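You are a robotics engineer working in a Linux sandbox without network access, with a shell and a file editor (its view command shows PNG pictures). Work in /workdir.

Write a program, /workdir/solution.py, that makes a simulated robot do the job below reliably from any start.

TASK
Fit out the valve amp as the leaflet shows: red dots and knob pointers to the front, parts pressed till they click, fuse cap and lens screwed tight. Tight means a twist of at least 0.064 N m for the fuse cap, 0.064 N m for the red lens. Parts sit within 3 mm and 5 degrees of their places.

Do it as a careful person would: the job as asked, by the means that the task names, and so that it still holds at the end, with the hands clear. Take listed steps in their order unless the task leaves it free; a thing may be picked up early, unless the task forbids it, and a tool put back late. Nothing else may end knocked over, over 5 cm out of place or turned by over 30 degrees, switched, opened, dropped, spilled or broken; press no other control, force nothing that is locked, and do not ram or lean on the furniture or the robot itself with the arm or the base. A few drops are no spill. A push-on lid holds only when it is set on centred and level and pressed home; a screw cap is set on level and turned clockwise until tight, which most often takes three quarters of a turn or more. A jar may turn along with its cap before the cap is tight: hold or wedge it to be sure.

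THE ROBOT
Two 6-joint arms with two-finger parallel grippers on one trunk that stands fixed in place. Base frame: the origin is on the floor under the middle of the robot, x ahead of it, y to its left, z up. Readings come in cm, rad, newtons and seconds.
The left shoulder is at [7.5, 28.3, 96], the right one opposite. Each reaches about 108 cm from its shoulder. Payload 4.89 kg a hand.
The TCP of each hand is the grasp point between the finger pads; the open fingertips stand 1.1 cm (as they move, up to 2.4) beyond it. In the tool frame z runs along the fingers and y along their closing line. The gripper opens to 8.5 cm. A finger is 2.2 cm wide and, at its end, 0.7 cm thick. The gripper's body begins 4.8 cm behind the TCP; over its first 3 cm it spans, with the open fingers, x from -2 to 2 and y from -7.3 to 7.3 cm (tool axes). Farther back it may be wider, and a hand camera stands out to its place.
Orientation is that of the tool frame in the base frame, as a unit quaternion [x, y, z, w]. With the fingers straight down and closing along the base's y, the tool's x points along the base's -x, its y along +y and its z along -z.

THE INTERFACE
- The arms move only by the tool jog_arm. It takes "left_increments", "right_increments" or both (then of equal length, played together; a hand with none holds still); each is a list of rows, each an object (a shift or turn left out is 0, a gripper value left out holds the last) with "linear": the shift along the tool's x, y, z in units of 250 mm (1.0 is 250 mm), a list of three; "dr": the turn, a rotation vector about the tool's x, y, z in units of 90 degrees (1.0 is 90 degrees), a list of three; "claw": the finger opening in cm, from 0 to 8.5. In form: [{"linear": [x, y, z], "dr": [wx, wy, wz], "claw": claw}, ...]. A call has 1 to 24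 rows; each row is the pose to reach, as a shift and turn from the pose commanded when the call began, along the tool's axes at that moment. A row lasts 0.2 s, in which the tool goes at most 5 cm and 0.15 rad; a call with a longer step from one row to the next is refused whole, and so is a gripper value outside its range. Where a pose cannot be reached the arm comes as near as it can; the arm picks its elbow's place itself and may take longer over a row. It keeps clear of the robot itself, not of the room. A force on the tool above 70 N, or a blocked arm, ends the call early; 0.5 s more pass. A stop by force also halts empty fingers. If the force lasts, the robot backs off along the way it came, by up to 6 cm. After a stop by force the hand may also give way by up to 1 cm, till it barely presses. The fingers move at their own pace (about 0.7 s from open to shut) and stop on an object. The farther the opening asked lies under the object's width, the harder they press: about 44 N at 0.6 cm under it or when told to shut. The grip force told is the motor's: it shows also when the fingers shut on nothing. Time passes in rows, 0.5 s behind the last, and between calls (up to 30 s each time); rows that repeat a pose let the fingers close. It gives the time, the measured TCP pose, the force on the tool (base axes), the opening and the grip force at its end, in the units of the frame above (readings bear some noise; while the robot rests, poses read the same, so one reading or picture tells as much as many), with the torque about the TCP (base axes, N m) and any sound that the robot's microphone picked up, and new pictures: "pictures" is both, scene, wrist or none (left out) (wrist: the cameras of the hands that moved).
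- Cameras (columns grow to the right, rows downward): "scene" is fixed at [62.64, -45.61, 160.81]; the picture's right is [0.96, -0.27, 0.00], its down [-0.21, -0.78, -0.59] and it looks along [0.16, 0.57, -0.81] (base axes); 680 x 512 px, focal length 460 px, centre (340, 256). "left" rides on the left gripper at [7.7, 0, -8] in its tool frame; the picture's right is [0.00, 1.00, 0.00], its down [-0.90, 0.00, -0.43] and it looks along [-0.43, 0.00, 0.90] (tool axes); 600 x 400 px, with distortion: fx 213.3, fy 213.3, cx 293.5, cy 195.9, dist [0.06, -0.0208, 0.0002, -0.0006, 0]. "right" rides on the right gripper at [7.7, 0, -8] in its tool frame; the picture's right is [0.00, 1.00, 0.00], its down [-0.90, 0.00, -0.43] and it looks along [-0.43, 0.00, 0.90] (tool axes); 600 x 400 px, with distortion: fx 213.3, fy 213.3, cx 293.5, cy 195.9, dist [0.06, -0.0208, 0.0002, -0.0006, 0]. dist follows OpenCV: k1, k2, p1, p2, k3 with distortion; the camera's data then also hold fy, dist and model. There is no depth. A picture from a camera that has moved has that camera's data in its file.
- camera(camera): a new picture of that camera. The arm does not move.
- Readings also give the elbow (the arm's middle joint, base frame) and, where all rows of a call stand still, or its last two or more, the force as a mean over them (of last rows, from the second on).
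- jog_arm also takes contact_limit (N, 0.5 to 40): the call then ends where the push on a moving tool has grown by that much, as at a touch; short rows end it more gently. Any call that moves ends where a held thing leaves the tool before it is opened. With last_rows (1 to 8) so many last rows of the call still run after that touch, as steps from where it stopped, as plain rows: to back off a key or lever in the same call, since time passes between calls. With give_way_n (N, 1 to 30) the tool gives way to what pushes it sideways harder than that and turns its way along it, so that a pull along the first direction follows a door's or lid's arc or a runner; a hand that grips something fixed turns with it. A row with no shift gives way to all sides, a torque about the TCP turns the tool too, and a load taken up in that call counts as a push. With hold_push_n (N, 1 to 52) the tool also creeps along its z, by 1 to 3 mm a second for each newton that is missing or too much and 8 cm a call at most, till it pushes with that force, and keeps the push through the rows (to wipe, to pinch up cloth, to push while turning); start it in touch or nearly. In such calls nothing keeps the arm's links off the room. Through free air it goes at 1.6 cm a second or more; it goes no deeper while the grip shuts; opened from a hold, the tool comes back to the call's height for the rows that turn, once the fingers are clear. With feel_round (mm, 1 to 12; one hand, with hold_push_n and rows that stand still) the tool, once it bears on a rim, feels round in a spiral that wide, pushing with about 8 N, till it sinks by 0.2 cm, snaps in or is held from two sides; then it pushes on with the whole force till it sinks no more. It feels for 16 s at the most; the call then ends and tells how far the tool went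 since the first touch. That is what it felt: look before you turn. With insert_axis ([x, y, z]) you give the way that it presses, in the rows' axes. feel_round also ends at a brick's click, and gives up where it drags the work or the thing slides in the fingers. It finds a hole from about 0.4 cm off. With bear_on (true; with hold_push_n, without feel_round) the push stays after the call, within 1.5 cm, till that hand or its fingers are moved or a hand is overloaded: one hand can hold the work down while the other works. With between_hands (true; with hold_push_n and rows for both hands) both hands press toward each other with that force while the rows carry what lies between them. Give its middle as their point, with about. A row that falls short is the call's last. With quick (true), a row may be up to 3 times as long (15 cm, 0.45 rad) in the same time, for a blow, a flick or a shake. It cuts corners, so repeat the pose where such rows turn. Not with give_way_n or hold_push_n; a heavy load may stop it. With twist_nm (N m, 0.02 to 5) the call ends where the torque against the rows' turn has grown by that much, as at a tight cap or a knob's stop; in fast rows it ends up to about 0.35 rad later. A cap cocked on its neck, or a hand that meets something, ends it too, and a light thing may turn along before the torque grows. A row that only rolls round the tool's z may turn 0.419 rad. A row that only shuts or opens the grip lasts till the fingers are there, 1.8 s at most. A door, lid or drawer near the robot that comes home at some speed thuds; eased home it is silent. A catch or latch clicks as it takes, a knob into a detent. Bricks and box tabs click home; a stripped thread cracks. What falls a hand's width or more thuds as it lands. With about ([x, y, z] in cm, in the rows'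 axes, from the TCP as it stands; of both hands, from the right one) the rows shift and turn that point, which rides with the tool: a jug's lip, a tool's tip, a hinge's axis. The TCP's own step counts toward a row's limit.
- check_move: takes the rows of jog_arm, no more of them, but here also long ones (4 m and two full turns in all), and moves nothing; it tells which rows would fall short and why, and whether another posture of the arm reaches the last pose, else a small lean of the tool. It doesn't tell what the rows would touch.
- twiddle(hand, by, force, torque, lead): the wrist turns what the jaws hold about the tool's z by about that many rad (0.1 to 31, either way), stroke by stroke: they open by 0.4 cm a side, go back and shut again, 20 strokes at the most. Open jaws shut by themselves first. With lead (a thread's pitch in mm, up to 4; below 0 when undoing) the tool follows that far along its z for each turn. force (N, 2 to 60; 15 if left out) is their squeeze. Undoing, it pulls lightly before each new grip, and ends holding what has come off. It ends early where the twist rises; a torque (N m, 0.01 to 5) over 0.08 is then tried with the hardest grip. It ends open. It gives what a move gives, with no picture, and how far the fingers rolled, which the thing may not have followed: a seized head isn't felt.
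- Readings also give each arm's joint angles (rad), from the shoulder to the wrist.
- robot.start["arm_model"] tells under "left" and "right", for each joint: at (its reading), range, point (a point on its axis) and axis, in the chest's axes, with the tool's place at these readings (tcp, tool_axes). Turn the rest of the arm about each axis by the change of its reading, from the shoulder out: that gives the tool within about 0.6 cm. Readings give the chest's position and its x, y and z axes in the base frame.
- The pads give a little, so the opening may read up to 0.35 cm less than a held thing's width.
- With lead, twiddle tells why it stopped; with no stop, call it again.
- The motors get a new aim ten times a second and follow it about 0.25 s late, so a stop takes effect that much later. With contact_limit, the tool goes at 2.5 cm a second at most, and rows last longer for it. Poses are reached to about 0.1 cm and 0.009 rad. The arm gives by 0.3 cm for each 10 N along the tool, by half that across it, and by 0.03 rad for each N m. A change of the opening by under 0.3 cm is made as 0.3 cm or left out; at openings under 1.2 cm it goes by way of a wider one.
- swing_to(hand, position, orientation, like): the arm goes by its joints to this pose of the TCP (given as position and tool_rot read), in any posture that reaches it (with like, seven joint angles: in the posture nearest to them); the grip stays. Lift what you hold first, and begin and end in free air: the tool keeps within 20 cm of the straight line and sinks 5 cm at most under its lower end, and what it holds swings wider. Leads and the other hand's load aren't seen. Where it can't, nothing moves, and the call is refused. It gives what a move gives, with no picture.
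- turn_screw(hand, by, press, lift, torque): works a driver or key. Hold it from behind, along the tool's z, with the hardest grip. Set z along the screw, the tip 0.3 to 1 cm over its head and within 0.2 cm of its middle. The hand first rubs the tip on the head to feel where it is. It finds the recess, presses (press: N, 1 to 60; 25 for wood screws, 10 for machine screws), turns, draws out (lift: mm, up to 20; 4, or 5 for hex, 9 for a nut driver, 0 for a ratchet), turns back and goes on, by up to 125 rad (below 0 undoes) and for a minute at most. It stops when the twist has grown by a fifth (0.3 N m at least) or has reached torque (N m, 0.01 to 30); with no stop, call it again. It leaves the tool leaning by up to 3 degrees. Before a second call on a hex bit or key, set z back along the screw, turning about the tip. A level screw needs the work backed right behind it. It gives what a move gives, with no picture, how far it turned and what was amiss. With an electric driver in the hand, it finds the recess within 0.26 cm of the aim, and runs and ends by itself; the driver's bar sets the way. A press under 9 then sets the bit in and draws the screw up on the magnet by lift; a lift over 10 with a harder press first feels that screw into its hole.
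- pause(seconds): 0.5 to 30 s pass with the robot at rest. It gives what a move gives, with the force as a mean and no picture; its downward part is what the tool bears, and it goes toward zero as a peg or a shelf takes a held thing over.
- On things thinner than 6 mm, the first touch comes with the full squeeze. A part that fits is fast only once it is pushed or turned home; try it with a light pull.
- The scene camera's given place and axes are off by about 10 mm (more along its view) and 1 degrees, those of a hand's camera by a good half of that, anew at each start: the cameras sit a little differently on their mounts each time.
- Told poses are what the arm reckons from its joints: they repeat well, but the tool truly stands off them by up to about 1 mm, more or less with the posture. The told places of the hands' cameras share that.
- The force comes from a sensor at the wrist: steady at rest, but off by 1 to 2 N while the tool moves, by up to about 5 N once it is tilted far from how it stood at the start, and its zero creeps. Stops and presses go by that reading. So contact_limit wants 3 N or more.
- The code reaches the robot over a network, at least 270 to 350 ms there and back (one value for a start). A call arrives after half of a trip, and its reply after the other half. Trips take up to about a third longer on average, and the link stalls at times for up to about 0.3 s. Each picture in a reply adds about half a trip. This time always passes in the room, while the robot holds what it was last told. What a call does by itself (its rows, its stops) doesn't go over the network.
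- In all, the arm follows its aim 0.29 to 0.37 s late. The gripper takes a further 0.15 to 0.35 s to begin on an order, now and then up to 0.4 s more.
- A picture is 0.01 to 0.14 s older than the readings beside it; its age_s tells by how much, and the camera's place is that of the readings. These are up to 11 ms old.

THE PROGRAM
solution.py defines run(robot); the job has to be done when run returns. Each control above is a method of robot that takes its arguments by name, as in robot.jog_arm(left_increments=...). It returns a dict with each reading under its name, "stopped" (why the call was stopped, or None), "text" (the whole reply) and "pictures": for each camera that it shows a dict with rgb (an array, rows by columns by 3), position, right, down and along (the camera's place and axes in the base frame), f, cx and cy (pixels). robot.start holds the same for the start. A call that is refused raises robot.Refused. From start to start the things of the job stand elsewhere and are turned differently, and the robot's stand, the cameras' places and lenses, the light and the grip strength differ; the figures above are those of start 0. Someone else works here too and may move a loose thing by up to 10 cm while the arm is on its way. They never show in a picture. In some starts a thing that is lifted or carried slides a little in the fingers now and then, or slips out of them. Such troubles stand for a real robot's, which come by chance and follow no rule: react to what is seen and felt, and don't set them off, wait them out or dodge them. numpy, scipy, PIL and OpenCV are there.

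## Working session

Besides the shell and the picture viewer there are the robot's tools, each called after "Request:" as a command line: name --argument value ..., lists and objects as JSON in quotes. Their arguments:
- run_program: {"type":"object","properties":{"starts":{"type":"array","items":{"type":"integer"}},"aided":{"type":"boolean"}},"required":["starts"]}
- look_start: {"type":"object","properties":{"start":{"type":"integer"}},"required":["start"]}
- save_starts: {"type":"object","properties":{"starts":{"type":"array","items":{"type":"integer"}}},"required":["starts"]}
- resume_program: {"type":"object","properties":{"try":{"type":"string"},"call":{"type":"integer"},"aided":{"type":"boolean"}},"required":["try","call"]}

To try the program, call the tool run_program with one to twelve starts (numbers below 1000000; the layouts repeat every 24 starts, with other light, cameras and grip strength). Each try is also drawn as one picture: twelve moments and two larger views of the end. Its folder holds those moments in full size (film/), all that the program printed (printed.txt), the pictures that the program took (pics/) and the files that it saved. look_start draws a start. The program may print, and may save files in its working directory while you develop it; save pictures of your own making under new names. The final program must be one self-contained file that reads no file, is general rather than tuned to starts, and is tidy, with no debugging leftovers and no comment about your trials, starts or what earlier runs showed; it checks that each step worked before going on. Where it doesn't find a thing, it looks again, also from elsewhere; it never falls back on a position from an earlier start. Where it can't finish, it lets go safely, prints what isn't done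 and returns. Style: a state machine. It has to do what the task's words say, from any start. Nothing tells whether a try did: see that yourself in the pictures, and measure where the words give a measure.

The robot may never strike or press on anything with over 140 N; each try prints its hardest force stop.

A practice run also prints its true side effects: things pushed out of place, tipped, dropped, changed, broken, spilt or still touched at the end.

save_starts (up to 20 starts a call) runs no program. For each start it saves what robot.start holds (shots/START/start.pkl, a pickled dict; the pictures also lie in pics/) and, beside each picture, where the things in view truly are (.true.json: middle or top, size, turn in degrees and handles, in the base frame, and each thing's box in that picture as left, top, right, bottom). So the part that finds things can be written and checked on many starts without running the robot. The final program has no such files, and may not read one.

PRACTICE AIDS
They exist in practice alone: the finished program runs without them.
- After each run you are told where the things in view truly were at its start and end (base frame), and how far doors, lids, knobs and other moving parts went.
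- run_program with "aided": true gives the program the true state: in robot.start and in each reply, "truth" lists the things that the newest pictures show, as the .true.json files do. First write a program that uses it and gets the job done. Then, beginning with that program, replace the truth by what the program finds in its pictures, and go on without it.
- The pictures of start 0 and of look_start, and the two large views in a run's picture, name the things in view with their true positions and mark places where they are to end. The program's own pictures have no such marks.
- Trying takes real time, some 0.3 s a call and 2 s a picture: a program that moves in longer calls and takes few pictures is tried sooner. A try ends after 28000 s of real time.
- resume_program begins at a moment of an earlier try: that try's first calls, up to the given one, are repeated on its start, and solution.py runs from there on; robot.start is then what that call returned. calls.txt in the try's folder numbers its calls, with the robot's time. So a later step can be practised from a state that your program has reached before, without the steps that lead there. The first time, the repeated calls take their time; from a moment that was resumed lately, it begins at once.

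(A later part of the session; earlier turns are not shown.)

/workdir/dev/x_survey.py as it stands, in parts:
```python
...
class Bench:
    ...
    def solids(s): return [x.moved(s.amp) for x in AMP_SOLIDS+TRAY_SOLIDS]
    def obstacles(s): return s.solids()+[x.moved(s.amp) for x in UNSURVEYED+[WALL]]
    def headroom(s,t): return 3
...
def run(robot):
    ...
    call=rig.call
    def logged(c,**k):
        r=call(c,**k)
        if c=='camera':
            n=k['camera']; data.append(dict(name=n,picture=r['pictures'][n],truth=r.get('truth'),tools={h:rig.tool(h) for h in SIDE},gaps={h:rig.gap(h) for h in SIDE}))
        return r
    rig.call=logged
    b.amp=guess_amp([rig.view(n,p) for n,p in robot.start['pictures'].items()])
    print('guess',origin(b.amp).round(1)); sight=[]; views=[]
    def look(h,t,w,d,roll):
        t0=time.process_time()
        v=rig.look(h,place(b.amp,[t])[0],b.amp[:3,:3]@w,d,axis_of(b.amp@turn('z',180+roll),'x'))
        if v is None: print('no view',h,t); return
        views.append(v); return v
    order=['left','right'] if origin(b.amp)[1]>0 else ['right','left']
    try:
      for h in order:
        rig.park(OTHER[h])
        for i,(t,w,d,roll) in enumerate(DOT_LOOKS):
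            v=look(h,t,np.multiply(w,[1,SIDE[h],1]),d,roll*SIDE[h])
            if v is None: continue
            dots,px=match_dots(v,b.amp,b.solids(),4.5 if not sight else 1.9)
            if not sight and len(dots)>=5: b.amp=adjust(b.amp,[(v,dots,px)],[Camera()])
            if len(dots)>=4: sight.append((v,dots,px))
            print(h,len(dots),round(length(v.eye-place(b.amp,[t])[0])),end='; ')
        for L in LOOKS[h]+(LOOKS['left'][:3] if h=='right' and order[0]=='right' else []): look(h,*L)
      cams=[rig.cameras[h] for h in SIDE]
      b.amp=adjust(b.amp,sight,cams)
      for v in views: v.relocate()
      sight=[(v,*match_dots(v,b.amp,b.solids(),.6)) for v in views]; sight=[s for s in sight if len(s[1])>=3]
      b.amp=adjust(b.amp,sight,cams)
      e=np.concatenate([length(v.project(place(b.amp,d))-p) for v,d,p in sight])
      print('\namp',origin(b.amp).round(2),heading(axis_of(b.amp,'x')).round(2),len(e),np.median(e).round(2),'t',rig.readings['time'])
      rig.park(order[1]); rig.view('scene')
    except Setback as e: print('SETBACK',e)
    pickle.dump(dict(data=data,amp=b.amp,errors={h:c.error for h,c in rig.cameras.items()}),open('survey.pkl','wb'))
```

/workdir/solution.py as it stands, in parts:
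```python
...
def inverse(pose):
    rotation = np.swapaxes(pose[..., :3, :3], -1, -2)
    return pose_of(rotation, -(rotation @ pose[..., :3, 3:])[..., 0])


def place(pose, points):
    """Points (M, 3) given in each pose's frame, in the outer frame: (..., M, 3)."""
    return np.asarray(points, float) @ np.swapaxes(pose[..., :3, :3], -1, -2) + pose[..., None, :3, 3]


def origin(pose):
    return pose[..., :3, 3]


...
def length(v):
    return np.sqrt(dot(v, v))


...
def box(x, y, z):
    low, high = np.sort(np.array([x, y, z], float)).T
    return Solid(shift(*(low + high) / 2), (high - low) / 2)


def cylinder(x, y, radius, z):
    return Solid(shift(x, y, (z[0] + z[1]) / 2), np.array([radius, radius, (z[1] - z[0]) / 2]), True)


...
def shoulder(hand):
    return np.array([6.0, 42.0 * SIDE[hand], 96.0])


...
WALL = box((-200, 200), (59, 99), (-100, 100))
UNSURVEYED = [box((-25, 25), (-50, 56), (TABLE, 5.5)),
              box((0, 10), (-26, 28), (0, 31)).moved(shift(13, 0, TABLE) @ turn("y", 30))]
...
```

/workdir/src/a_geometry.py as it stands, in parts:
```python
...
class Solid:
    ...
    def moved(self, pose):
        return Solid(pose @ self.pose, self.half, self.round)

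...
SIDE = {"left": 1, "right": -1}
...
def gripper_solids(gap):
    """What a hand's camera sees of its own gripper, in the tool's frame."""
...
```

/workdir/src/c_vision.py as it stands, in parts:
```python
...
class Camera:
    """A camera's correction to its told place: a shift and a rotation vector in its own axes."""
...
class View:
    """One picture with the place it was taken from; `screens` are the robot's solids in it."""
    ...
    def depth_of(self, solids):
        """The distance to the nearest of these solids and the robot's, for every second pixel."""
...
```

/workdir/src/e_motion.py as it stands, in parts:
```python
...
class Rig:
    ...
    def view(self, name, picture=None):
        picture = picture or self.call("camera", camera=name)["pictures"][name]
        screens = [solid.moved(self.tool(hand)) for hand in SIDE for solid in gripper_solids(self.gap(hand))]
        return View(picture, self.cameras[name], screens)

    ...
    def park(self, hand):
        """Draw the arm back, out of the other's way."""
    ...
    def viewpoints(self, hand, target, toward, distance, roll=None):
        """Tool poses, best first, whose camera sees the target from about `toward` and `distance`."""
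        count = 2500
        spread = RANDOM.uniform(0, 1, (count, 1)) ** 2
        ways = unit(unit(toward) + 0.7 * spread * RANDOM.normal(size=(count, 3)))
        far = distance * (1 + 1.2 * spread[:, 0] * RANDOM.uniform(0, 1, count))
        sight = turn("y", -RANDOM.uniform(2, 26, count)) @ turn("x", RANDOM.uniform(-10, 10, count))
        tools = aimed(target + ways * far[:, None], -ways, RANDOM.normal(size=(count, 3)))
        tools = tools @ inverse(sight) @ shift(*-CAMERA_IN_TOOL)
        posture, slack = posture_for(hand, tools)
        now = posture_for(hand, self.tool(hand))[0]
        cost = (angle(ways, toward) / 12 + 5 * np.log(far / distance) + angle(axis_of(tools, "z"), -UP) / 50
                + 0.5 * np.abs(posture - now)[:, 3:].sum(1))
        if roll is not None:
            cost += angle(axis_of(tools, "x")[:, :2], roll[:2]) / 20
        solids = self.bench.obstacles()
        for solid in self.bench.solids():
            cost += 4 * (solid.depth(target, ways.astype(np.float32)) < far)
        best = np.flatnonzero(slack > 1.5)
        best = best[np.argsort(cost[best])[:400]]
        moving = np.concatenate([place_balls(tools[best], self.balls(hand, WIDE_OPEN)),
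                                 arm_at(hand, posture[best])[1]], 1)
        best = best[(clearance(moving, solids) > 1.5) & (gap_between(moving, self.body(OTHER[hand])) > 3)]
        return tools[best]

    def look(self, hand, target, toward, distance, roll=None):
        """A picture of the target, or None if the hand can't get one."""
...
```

Request:
run_program --starts '[1,16,17]' --aided true

```text
start 1: the program ran to its end; ended at 91 s after 52 calls; force stops 0; side effects: none; picture: runs/011_start1/film.png
truly, at the start (base frame, cm): mains fuse middle [73.0, -7.5, 76.1], turned -90.0 degrees; black power valve middle [88.5, 48.5, 79.2], turned -65.0 degrees; black power valve middle [88.5, 42.0, 79.2], turned -120.0 degrees; brown rectifier valve middle [88.5, 35.5, 79.2], turned -75.0 degrees; can capacitor middle [77.3, 58.9, 75.6], turned 161.0 degrees; can capacitor middle [75.0, 43.5, 77.0], turned -104.0 degrees; small valve middle [73.5, 48.0, 77.5], turned -70.0 degrees; valve shield middle [90.0, -8.4, 75.9], turned -56.0 degrees; small valve middle [69.7, 41.0, 76.4], turned -73.0 degrees; valve shield middle [97.7, -16.8, 75.4], turned 61.0 degrees; small valve middle [73.5, 36.0, 77.5], turned -60.0 degrees; valve shield middle [95.9, -7.8, 75.4], turned 95.0 degrees; cream knob middle [84.3, -6.5, 75.3], turned -60.0 degrees; cream knob middle [84.3, -11.9, 75.3], turned -130.0 degrees; cream knob middle [84.3, -17.3, 75.3], turned -105.0 degrees; cream knob middle [78.8, -6.5, 75.3], turned -40.0 degrees
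truly, at the end (base frame, cm): black power valve middle [88.5, 48.5, 79.2], turned -65.0 degrees; black power valve middle [88.5, 42.0, 79.2], turned -120.0 degrees; brown rectifier valve middle [88.5, 35.5, 79.2], turned -75.0 degrees; can capacitor middle [77.3, 58.9, 75.6], turned 161.0 degrees; can capacitor middle [75.0, 43.5, 77.0], turned -104.0 degrees; small valve middle [73.5, 48.0, 77.5], turned -70.0 degrees; valve shield middle [90.0, -8.4, 75.9], turned -56.0 degrees; small valve middle [69.7, 41.0, 76.4], turned -73.0 degrees; valve shield middle [97.7, -16.8, 75.4], turned 61.0 degrees; small valve middle [73.5, 36.0, 77.5], turned -60.0 degrees; valve shield middle [95.9, -7.8, 75.4], turned 95.0 degrees; cream knob middle [84.3, -6.5, 75.3], turned -60.0 degrees; cream knob middle [84.3, -11.9, 75.3], turned -130.0 degrees; cream knob middle [84.3, -17.3, 75.3], turned -105.0 degrees; cream knob middle [78.8, -6.5, 75.3], turned -40.0 degrees; fuse cap middle [78.5, -11.9, 75.6], turned -90.0 degrees
guess [80.4 12.6 79.7]
left 8 25; left 6 20; left 7 20; right 8 24; right 6 20; right 7 20; 
amp [81.51 13.46 79.65] -0.05 59 0.11 t 86.8

start 16: the program ran to its end; ended at 109 s after 62 calls; force stops 0; side effects: none; picture: runs/011_start16/film.png
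truly, at the start (base frame, cm): mains fuse middle [35.7, -60.5, 76.1], turned -135.0 degrees; black power valve middle [86.3, -31.8, 79.2], turned -110.0 degrees; black power valve middle [81.7, -36.4, 79.2], turned -165.0 degrees; brown rectifier valve middle [77.1, -41.0, 79.2], turned -120.0 degrees; can capacitor middle [90.4, -22.1, 75.6], turned -45.0 degrees; can capacitor middle [89.0, -14.3, 75.6], turned -135.0 degrees; small valve middle [75.3, -21.6, 77.5], turned -115.0 degrees; valve shield middle [46.0, -75.0, 75.9], turned 52.0 degrees; small valve middle [71.1, -25.8, 77.5], turned -160.0 degrees; valve shield middle [48.8, -83.0, 75.4], turned 21.0 degrees; small valve middle [66.8, -30.1, 77.5], turned -105.0 degrees; valve shield middle [40.9, -89.7, 75.4], turned -115.0 degrees; cream knob middle [44.4, -67.7, 75.3], turned -105.0 degrees; cream knob middle [40.6, -71.6, 75.3], turned -175.0 degrees; cream knob middle [36.8, -75.4, 75.3], turned -150.0 degrees; cream knob middle [40.5, -63.9, 75.3], turned -85.0 degrees
truly, at the end (base frame, cm): mains fuse middle [35.7, -60.5, 76.1], turned -135.0 degrees; black power valve middle [86.3, -31.8, 79.2], turned -110.0 degrees; black power valve middle [81.7, -36.4, 79.2], turned -165.0 degrees; brown rectifier valve middle [77.1, -41.0, 79.2], turned -120.0 degrees; can capacitor middle [90.4, -22.1, 75.6], turned -45.0 degrees; can capacitor middle [89.0, -14.3, 75.6], turned -135.0 degrees; small valve middle [75.3, -21.6, 77.5], turned -115.0 degrees; valve shield middle [46.0, -75.0, 75.9], turned 52.0 degrees; small valve middle [71.1, -25.8, 77.5], turned -160.0 degrees; valve shield middle [48.8, -83.0, 75.4], turned 21.0 degrees; small valve middle [66.8, -30.1, 77.5], turned -105.0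 degrees; valve shield middle [40.9, -89.7, 75.4], turned -115.0 degrees; cream knob middle [44.4, -67.7, 75.3], turned -105.0 degrees; cream knob middle [40.6, -71.6, 75.3], turned -175.0 degrees; cream knob middle [36.8, -75.4, 75.3], turned -150.0 degrees; cream knob middle [40.5, -63.9, 75.3], turned -85.0 degrees
guess [ 56.4 -51.   79.7]
right 8 24; right 7 20; right 8 20; left 3 24; left 1 22; left 6 20; 
amp [ 56.57 -51.6   79.68] -45.0 78 0.2 t 103.4

start 17: the program ran to its end; ended at 90 s after 52 calls; force stops 0; side effects: none; picture: runs/011_start17/film.png
truly, at the start (base frame, cm): mains fuse middle [78.0, -7.5, 76.1], turned -90.0 degrees; black power valve middle [93.5, 48.5, 79.2], turned -65.0 degrees; black power valve middle [93.5, 42.0, 79.2], turned -120.0 degrees; brown rectifier valve middle [93.5, 35.5, 79.2], turned -75.0 degrees; can capacitor middle [82.4, 46.3, 76.1], turned 1.0 degrees; can capacitor middle [79.2, 59.1, 75.6], turned 28.0 degrees; small valve middle [78.5, 48.0, 77.5], turned -70.0 degrees; valve shield middle [100.7, -12.5, 75.4], turned -91.0 degrees; small valve middle [78.5, 42.0, 77.5], turned -115.0 degrees; valve shield middle [102.5, -20.4, 75.4], turned 89.0 degrees; small valve middle [78.5, 36.0, 77.5], turned -60.0 degrees; valve shield middle [95.3, -17.3, 77.4], turned -90.0 degrees; cream knob middle [89.3, -6.5, 75.3], turned -60.0 degrees; cream knob middle [89.3, -11.9, 75.3], turned -130.0 degrees; cream knob middle [89.3, -17.3, 75.3], turned -105.0 degrees; cream knob middle [83.8, -6.5, 75.3], turned -40.0 degrees
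truly, at the end (base frame, cm): black power valve middle [93.5, 48.5, 79.2], turned -65.0 degrees; black power valve middle [93.5, 42.0, 79.2], turned -120.0 degrees; brown rectifier valve middle [93.5, 35.5, 79.2], turned -75.0 degrees; can capacitor middle [82.4, 46.3, 76.1], turned 1.0 degrees; can capacitor middle [79.2, 59.1, 75.6], turned 28.0 degrees; small valve middle [78.5, 48.0, 77.5], turned -70.0 degrees; valve shield middle [100.7, -12.5, 75.4], turned -91.0 degrees; small valve middle [78.5, 42.0, 77.5], turned -115.0 degrees; valve shield middle [102.5, -20.4, 75.4], turned 89.0 degrees; small valve middle [78.5, 36.0, 77.5], turned -60.0 degrees; valve shield middle [95.3, -17.3, 77.4], turned -90.0 degrees; cream knob middle [89.3, -6.5, 75.3], turned -60.0 degrees; cream knob middle [89.3, -11.9, 75.3], turned -130.0 degrees; cream knob middle [83.8, -6.5, 75.3], turned -40.0 degrees; fuse cap middle [83.5, -11.9, 75.6], turned -90.0 degrees; red lens middle [83.0, -17.1, 75.3], turned -90.0 degrees
guess [85.2 14.8 79.7]
left 8 25; left 7 20; left 7 20; right 8 24; right 6 20; right 6 20; 
amp [86.48 13.41 79.83] -0.0 57 0.29 t 85.5
```

```bash
cd /workdir; cat > dev/ds.py <<'E'
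import glob,pickle,sys,time,re
for f in sorted(glob.glob('/workdir/src/[a-f]*.py')): exec(compile(open(f).read(),f,'exec'))
def load(path):
    D=pickle.load(open(path,'rb')); cams={h:Camera(e) for h,e in D['errors'].items()}; V=[]
    for d in D['data']:
        v=View(d['picture'],cams[d['name']],[s.moved(d['tools'][h]) for h in SIDE for s in gripper_solids(d['gaps'][h])]); v.d=d; V.append(v)
    return D['amp'],V
def sheet(ims,cols,out='v/a.png'):
    H=max(i.shape[0] for i in ims);W=max(i.shape[1] for i in ims)
    ims=[np.pad(i,((0,H-i.shape[0]),(0,W-i.shape[1]),(0,0))) for i in ims]
    while len(ims)%cols: ims.append(np.zeros_like(ims[0]))
    cv2.imwrite(out,np.vstack([np.hstack(ims[i:i+cols]) for i in range(0,len(ims),cols)])[:,:,::-1])
E
python3 - <<'E'
exec(open('dev/ds.py').read())
amp,V=load('runs/011_start17/survey.pkl')
ims=[]
for v in V[:16]:
    im=v.rgb.copy(); d=cv2.resize(v.depth_of([]),(600,400),interpolation=0)<100
    im[cv2.Canny(d.astype(np.uint8)*255,1,2)>0]=(0,255,0)
    ims.append(cv2.resize(im[::-1,::-1],None,fx=.8,fy=.8,interpolation=cv2.INTER_AREA))
sheet(ims,4)
E
```

```text
(no output)
```

View /workdir/v/a.png

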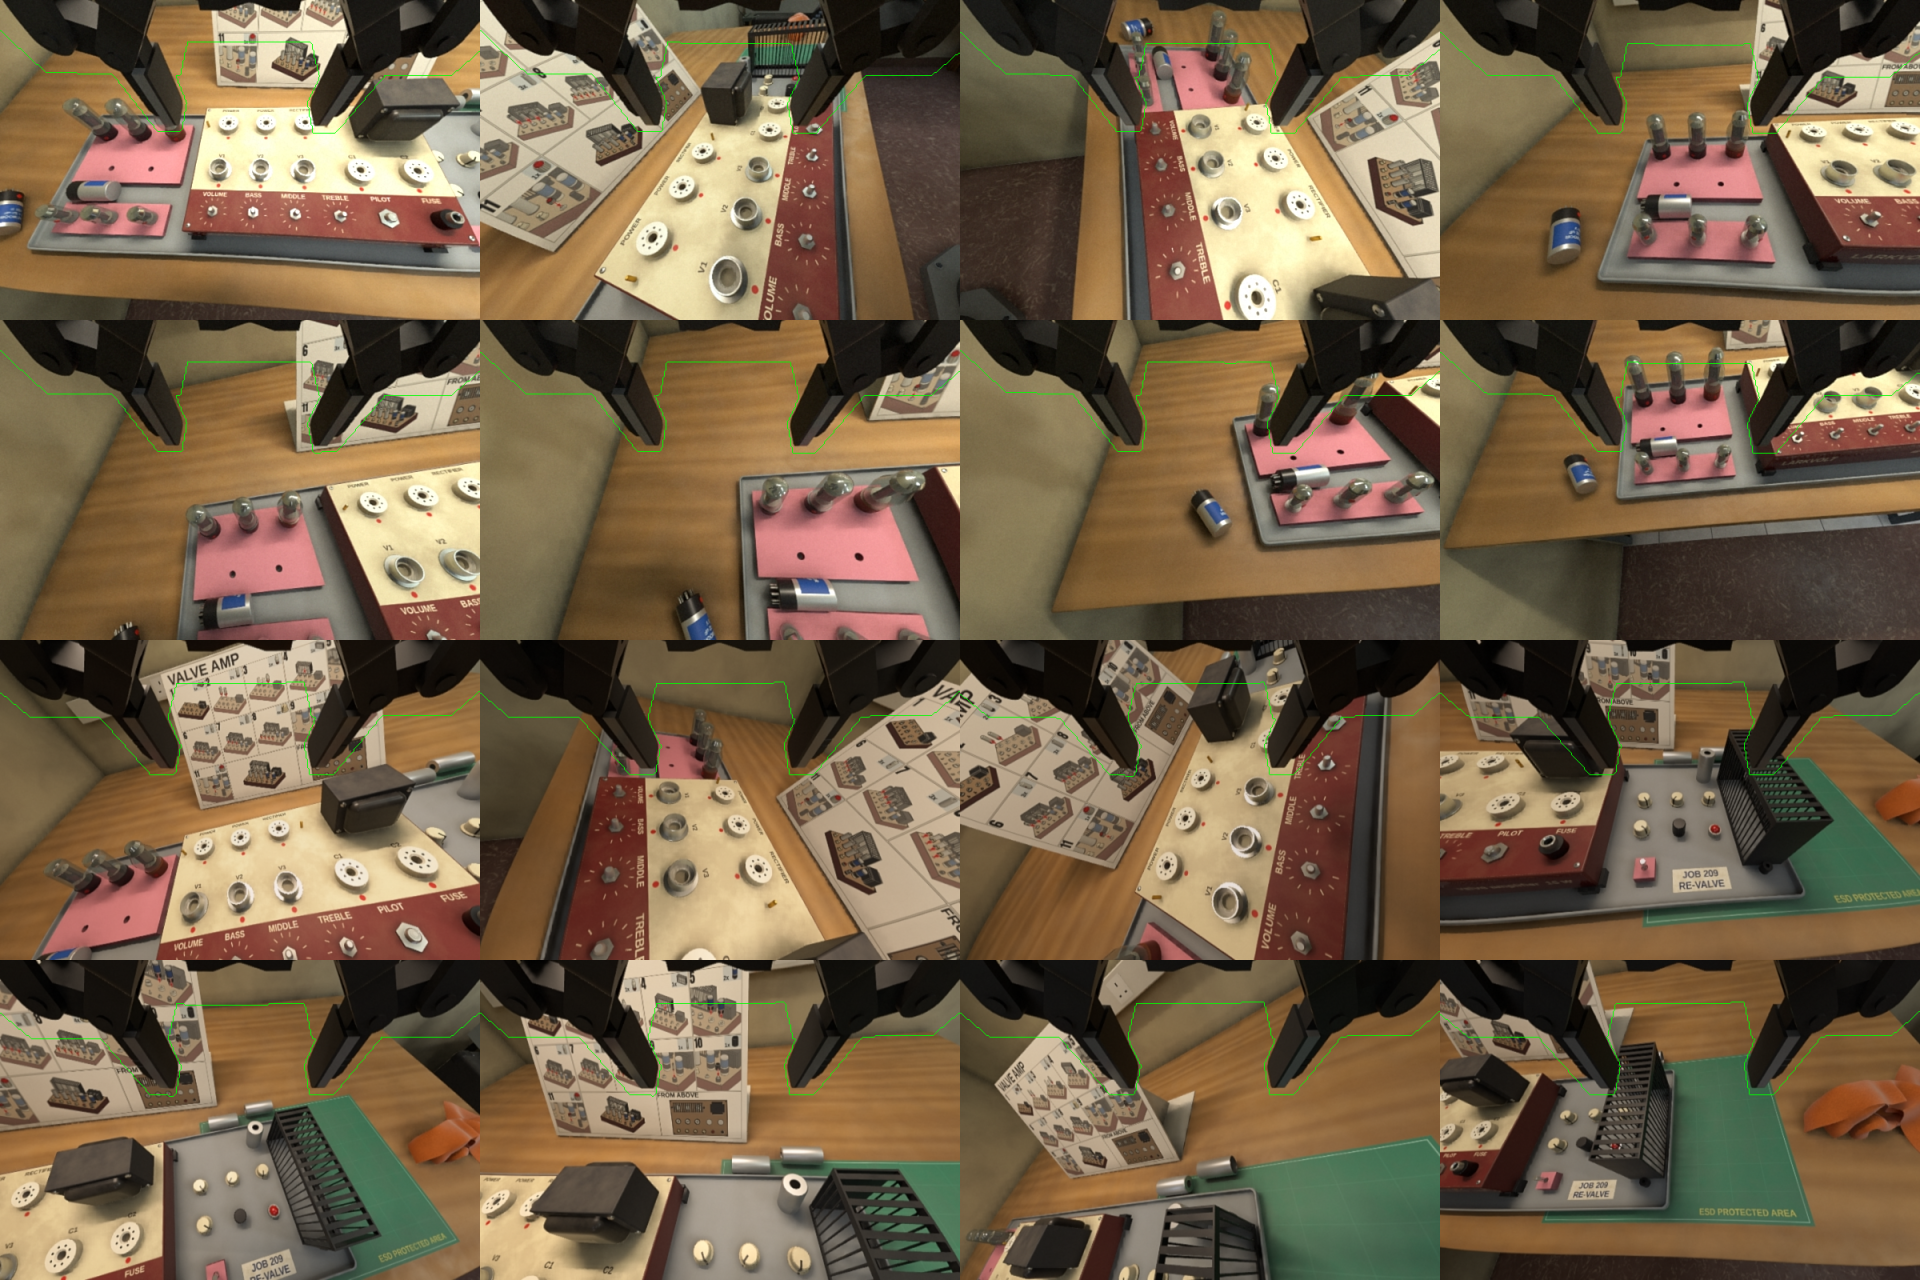

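```bash
cd /workdir; sed -i 's/-RANDOM.uniform(2, 26, count)/-RANDOM.uniform(12, 28, count)/' src/e_motion.py
python3 - <<'E'
s=open('dev/x_survey.py').read()
s=s.replace("def obstacles(s): return s.solids()+[x.moved(s.amp) for x in UNSURVEYED+[WALL]]","known=None\n    def obstacles(s): return s.solids()+[x.moved(s.amp) for x in UNSURVEYED[bool(s.known):]+[WALL]]+(s.known or [])")
s=s.replace("      rig.park(order[1]); rig.view('scene')\n","""      T={(t['name'],tuple(t['centre'])):t for d in data for t in d['truth']}; T=list(T.values()); ns=len(data)
      b.known=[cylinder(*t['centre'][:2],3.9 if t['tilt']>20 else 1.8,(70,t['foot_top_z'][1])) for t in T]+[box((-9,9),(-39,-33),(-6,5)).moved(b.amp)]
      pick=[t for t in T if t['tilt']>20 or t['name'] in('can capacitor','valve shield','mains fuse')]
      for n in('power','rectifier','small','knob','knob'):
        c=[t for t in T if n in t['name'] and t not in pick]; pick.append(c[int(b.amp[0,3]*1000)%len(c)])
      P=[np.array(t['centre']) for t in pick]+list(place(b.amp,[(0,-36,0),(-3,-28,-4.5)]))
      P.sort(key=lambda p:place(inverse(b.amp),[p])[0,1]*(1 if order[0]=='left' else -1))
      cur=order[1]
      for p in P:
        h=min(SIDE,key=lambda h:length(p-shoulder(h)))
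        if h!=cur: rig.park(cur); cur=h
        for w in((-.65,.45,1),(-.65,-.45,1)):
          v=rig.look(h,p,b.amp[:3,:3]@w,22 if p[2]>79.5 else 16)
          if v: data[-1]['target']=p
      print(len(data),'t',rig.readings['time'])
""").replace("print('guess',origin(b.amp).round(1)); ","").replace("print(h,len(dots),round(length(v.eye-place(b.amp,[t])[0])),end='; ')","").replace("'\\namp'","'amp'")
open('dev/x_survey.py','w').write(s)
E
cat src/[a-e]*.py dev/x_survey.py > solution.py
```

```text
(no output)
```

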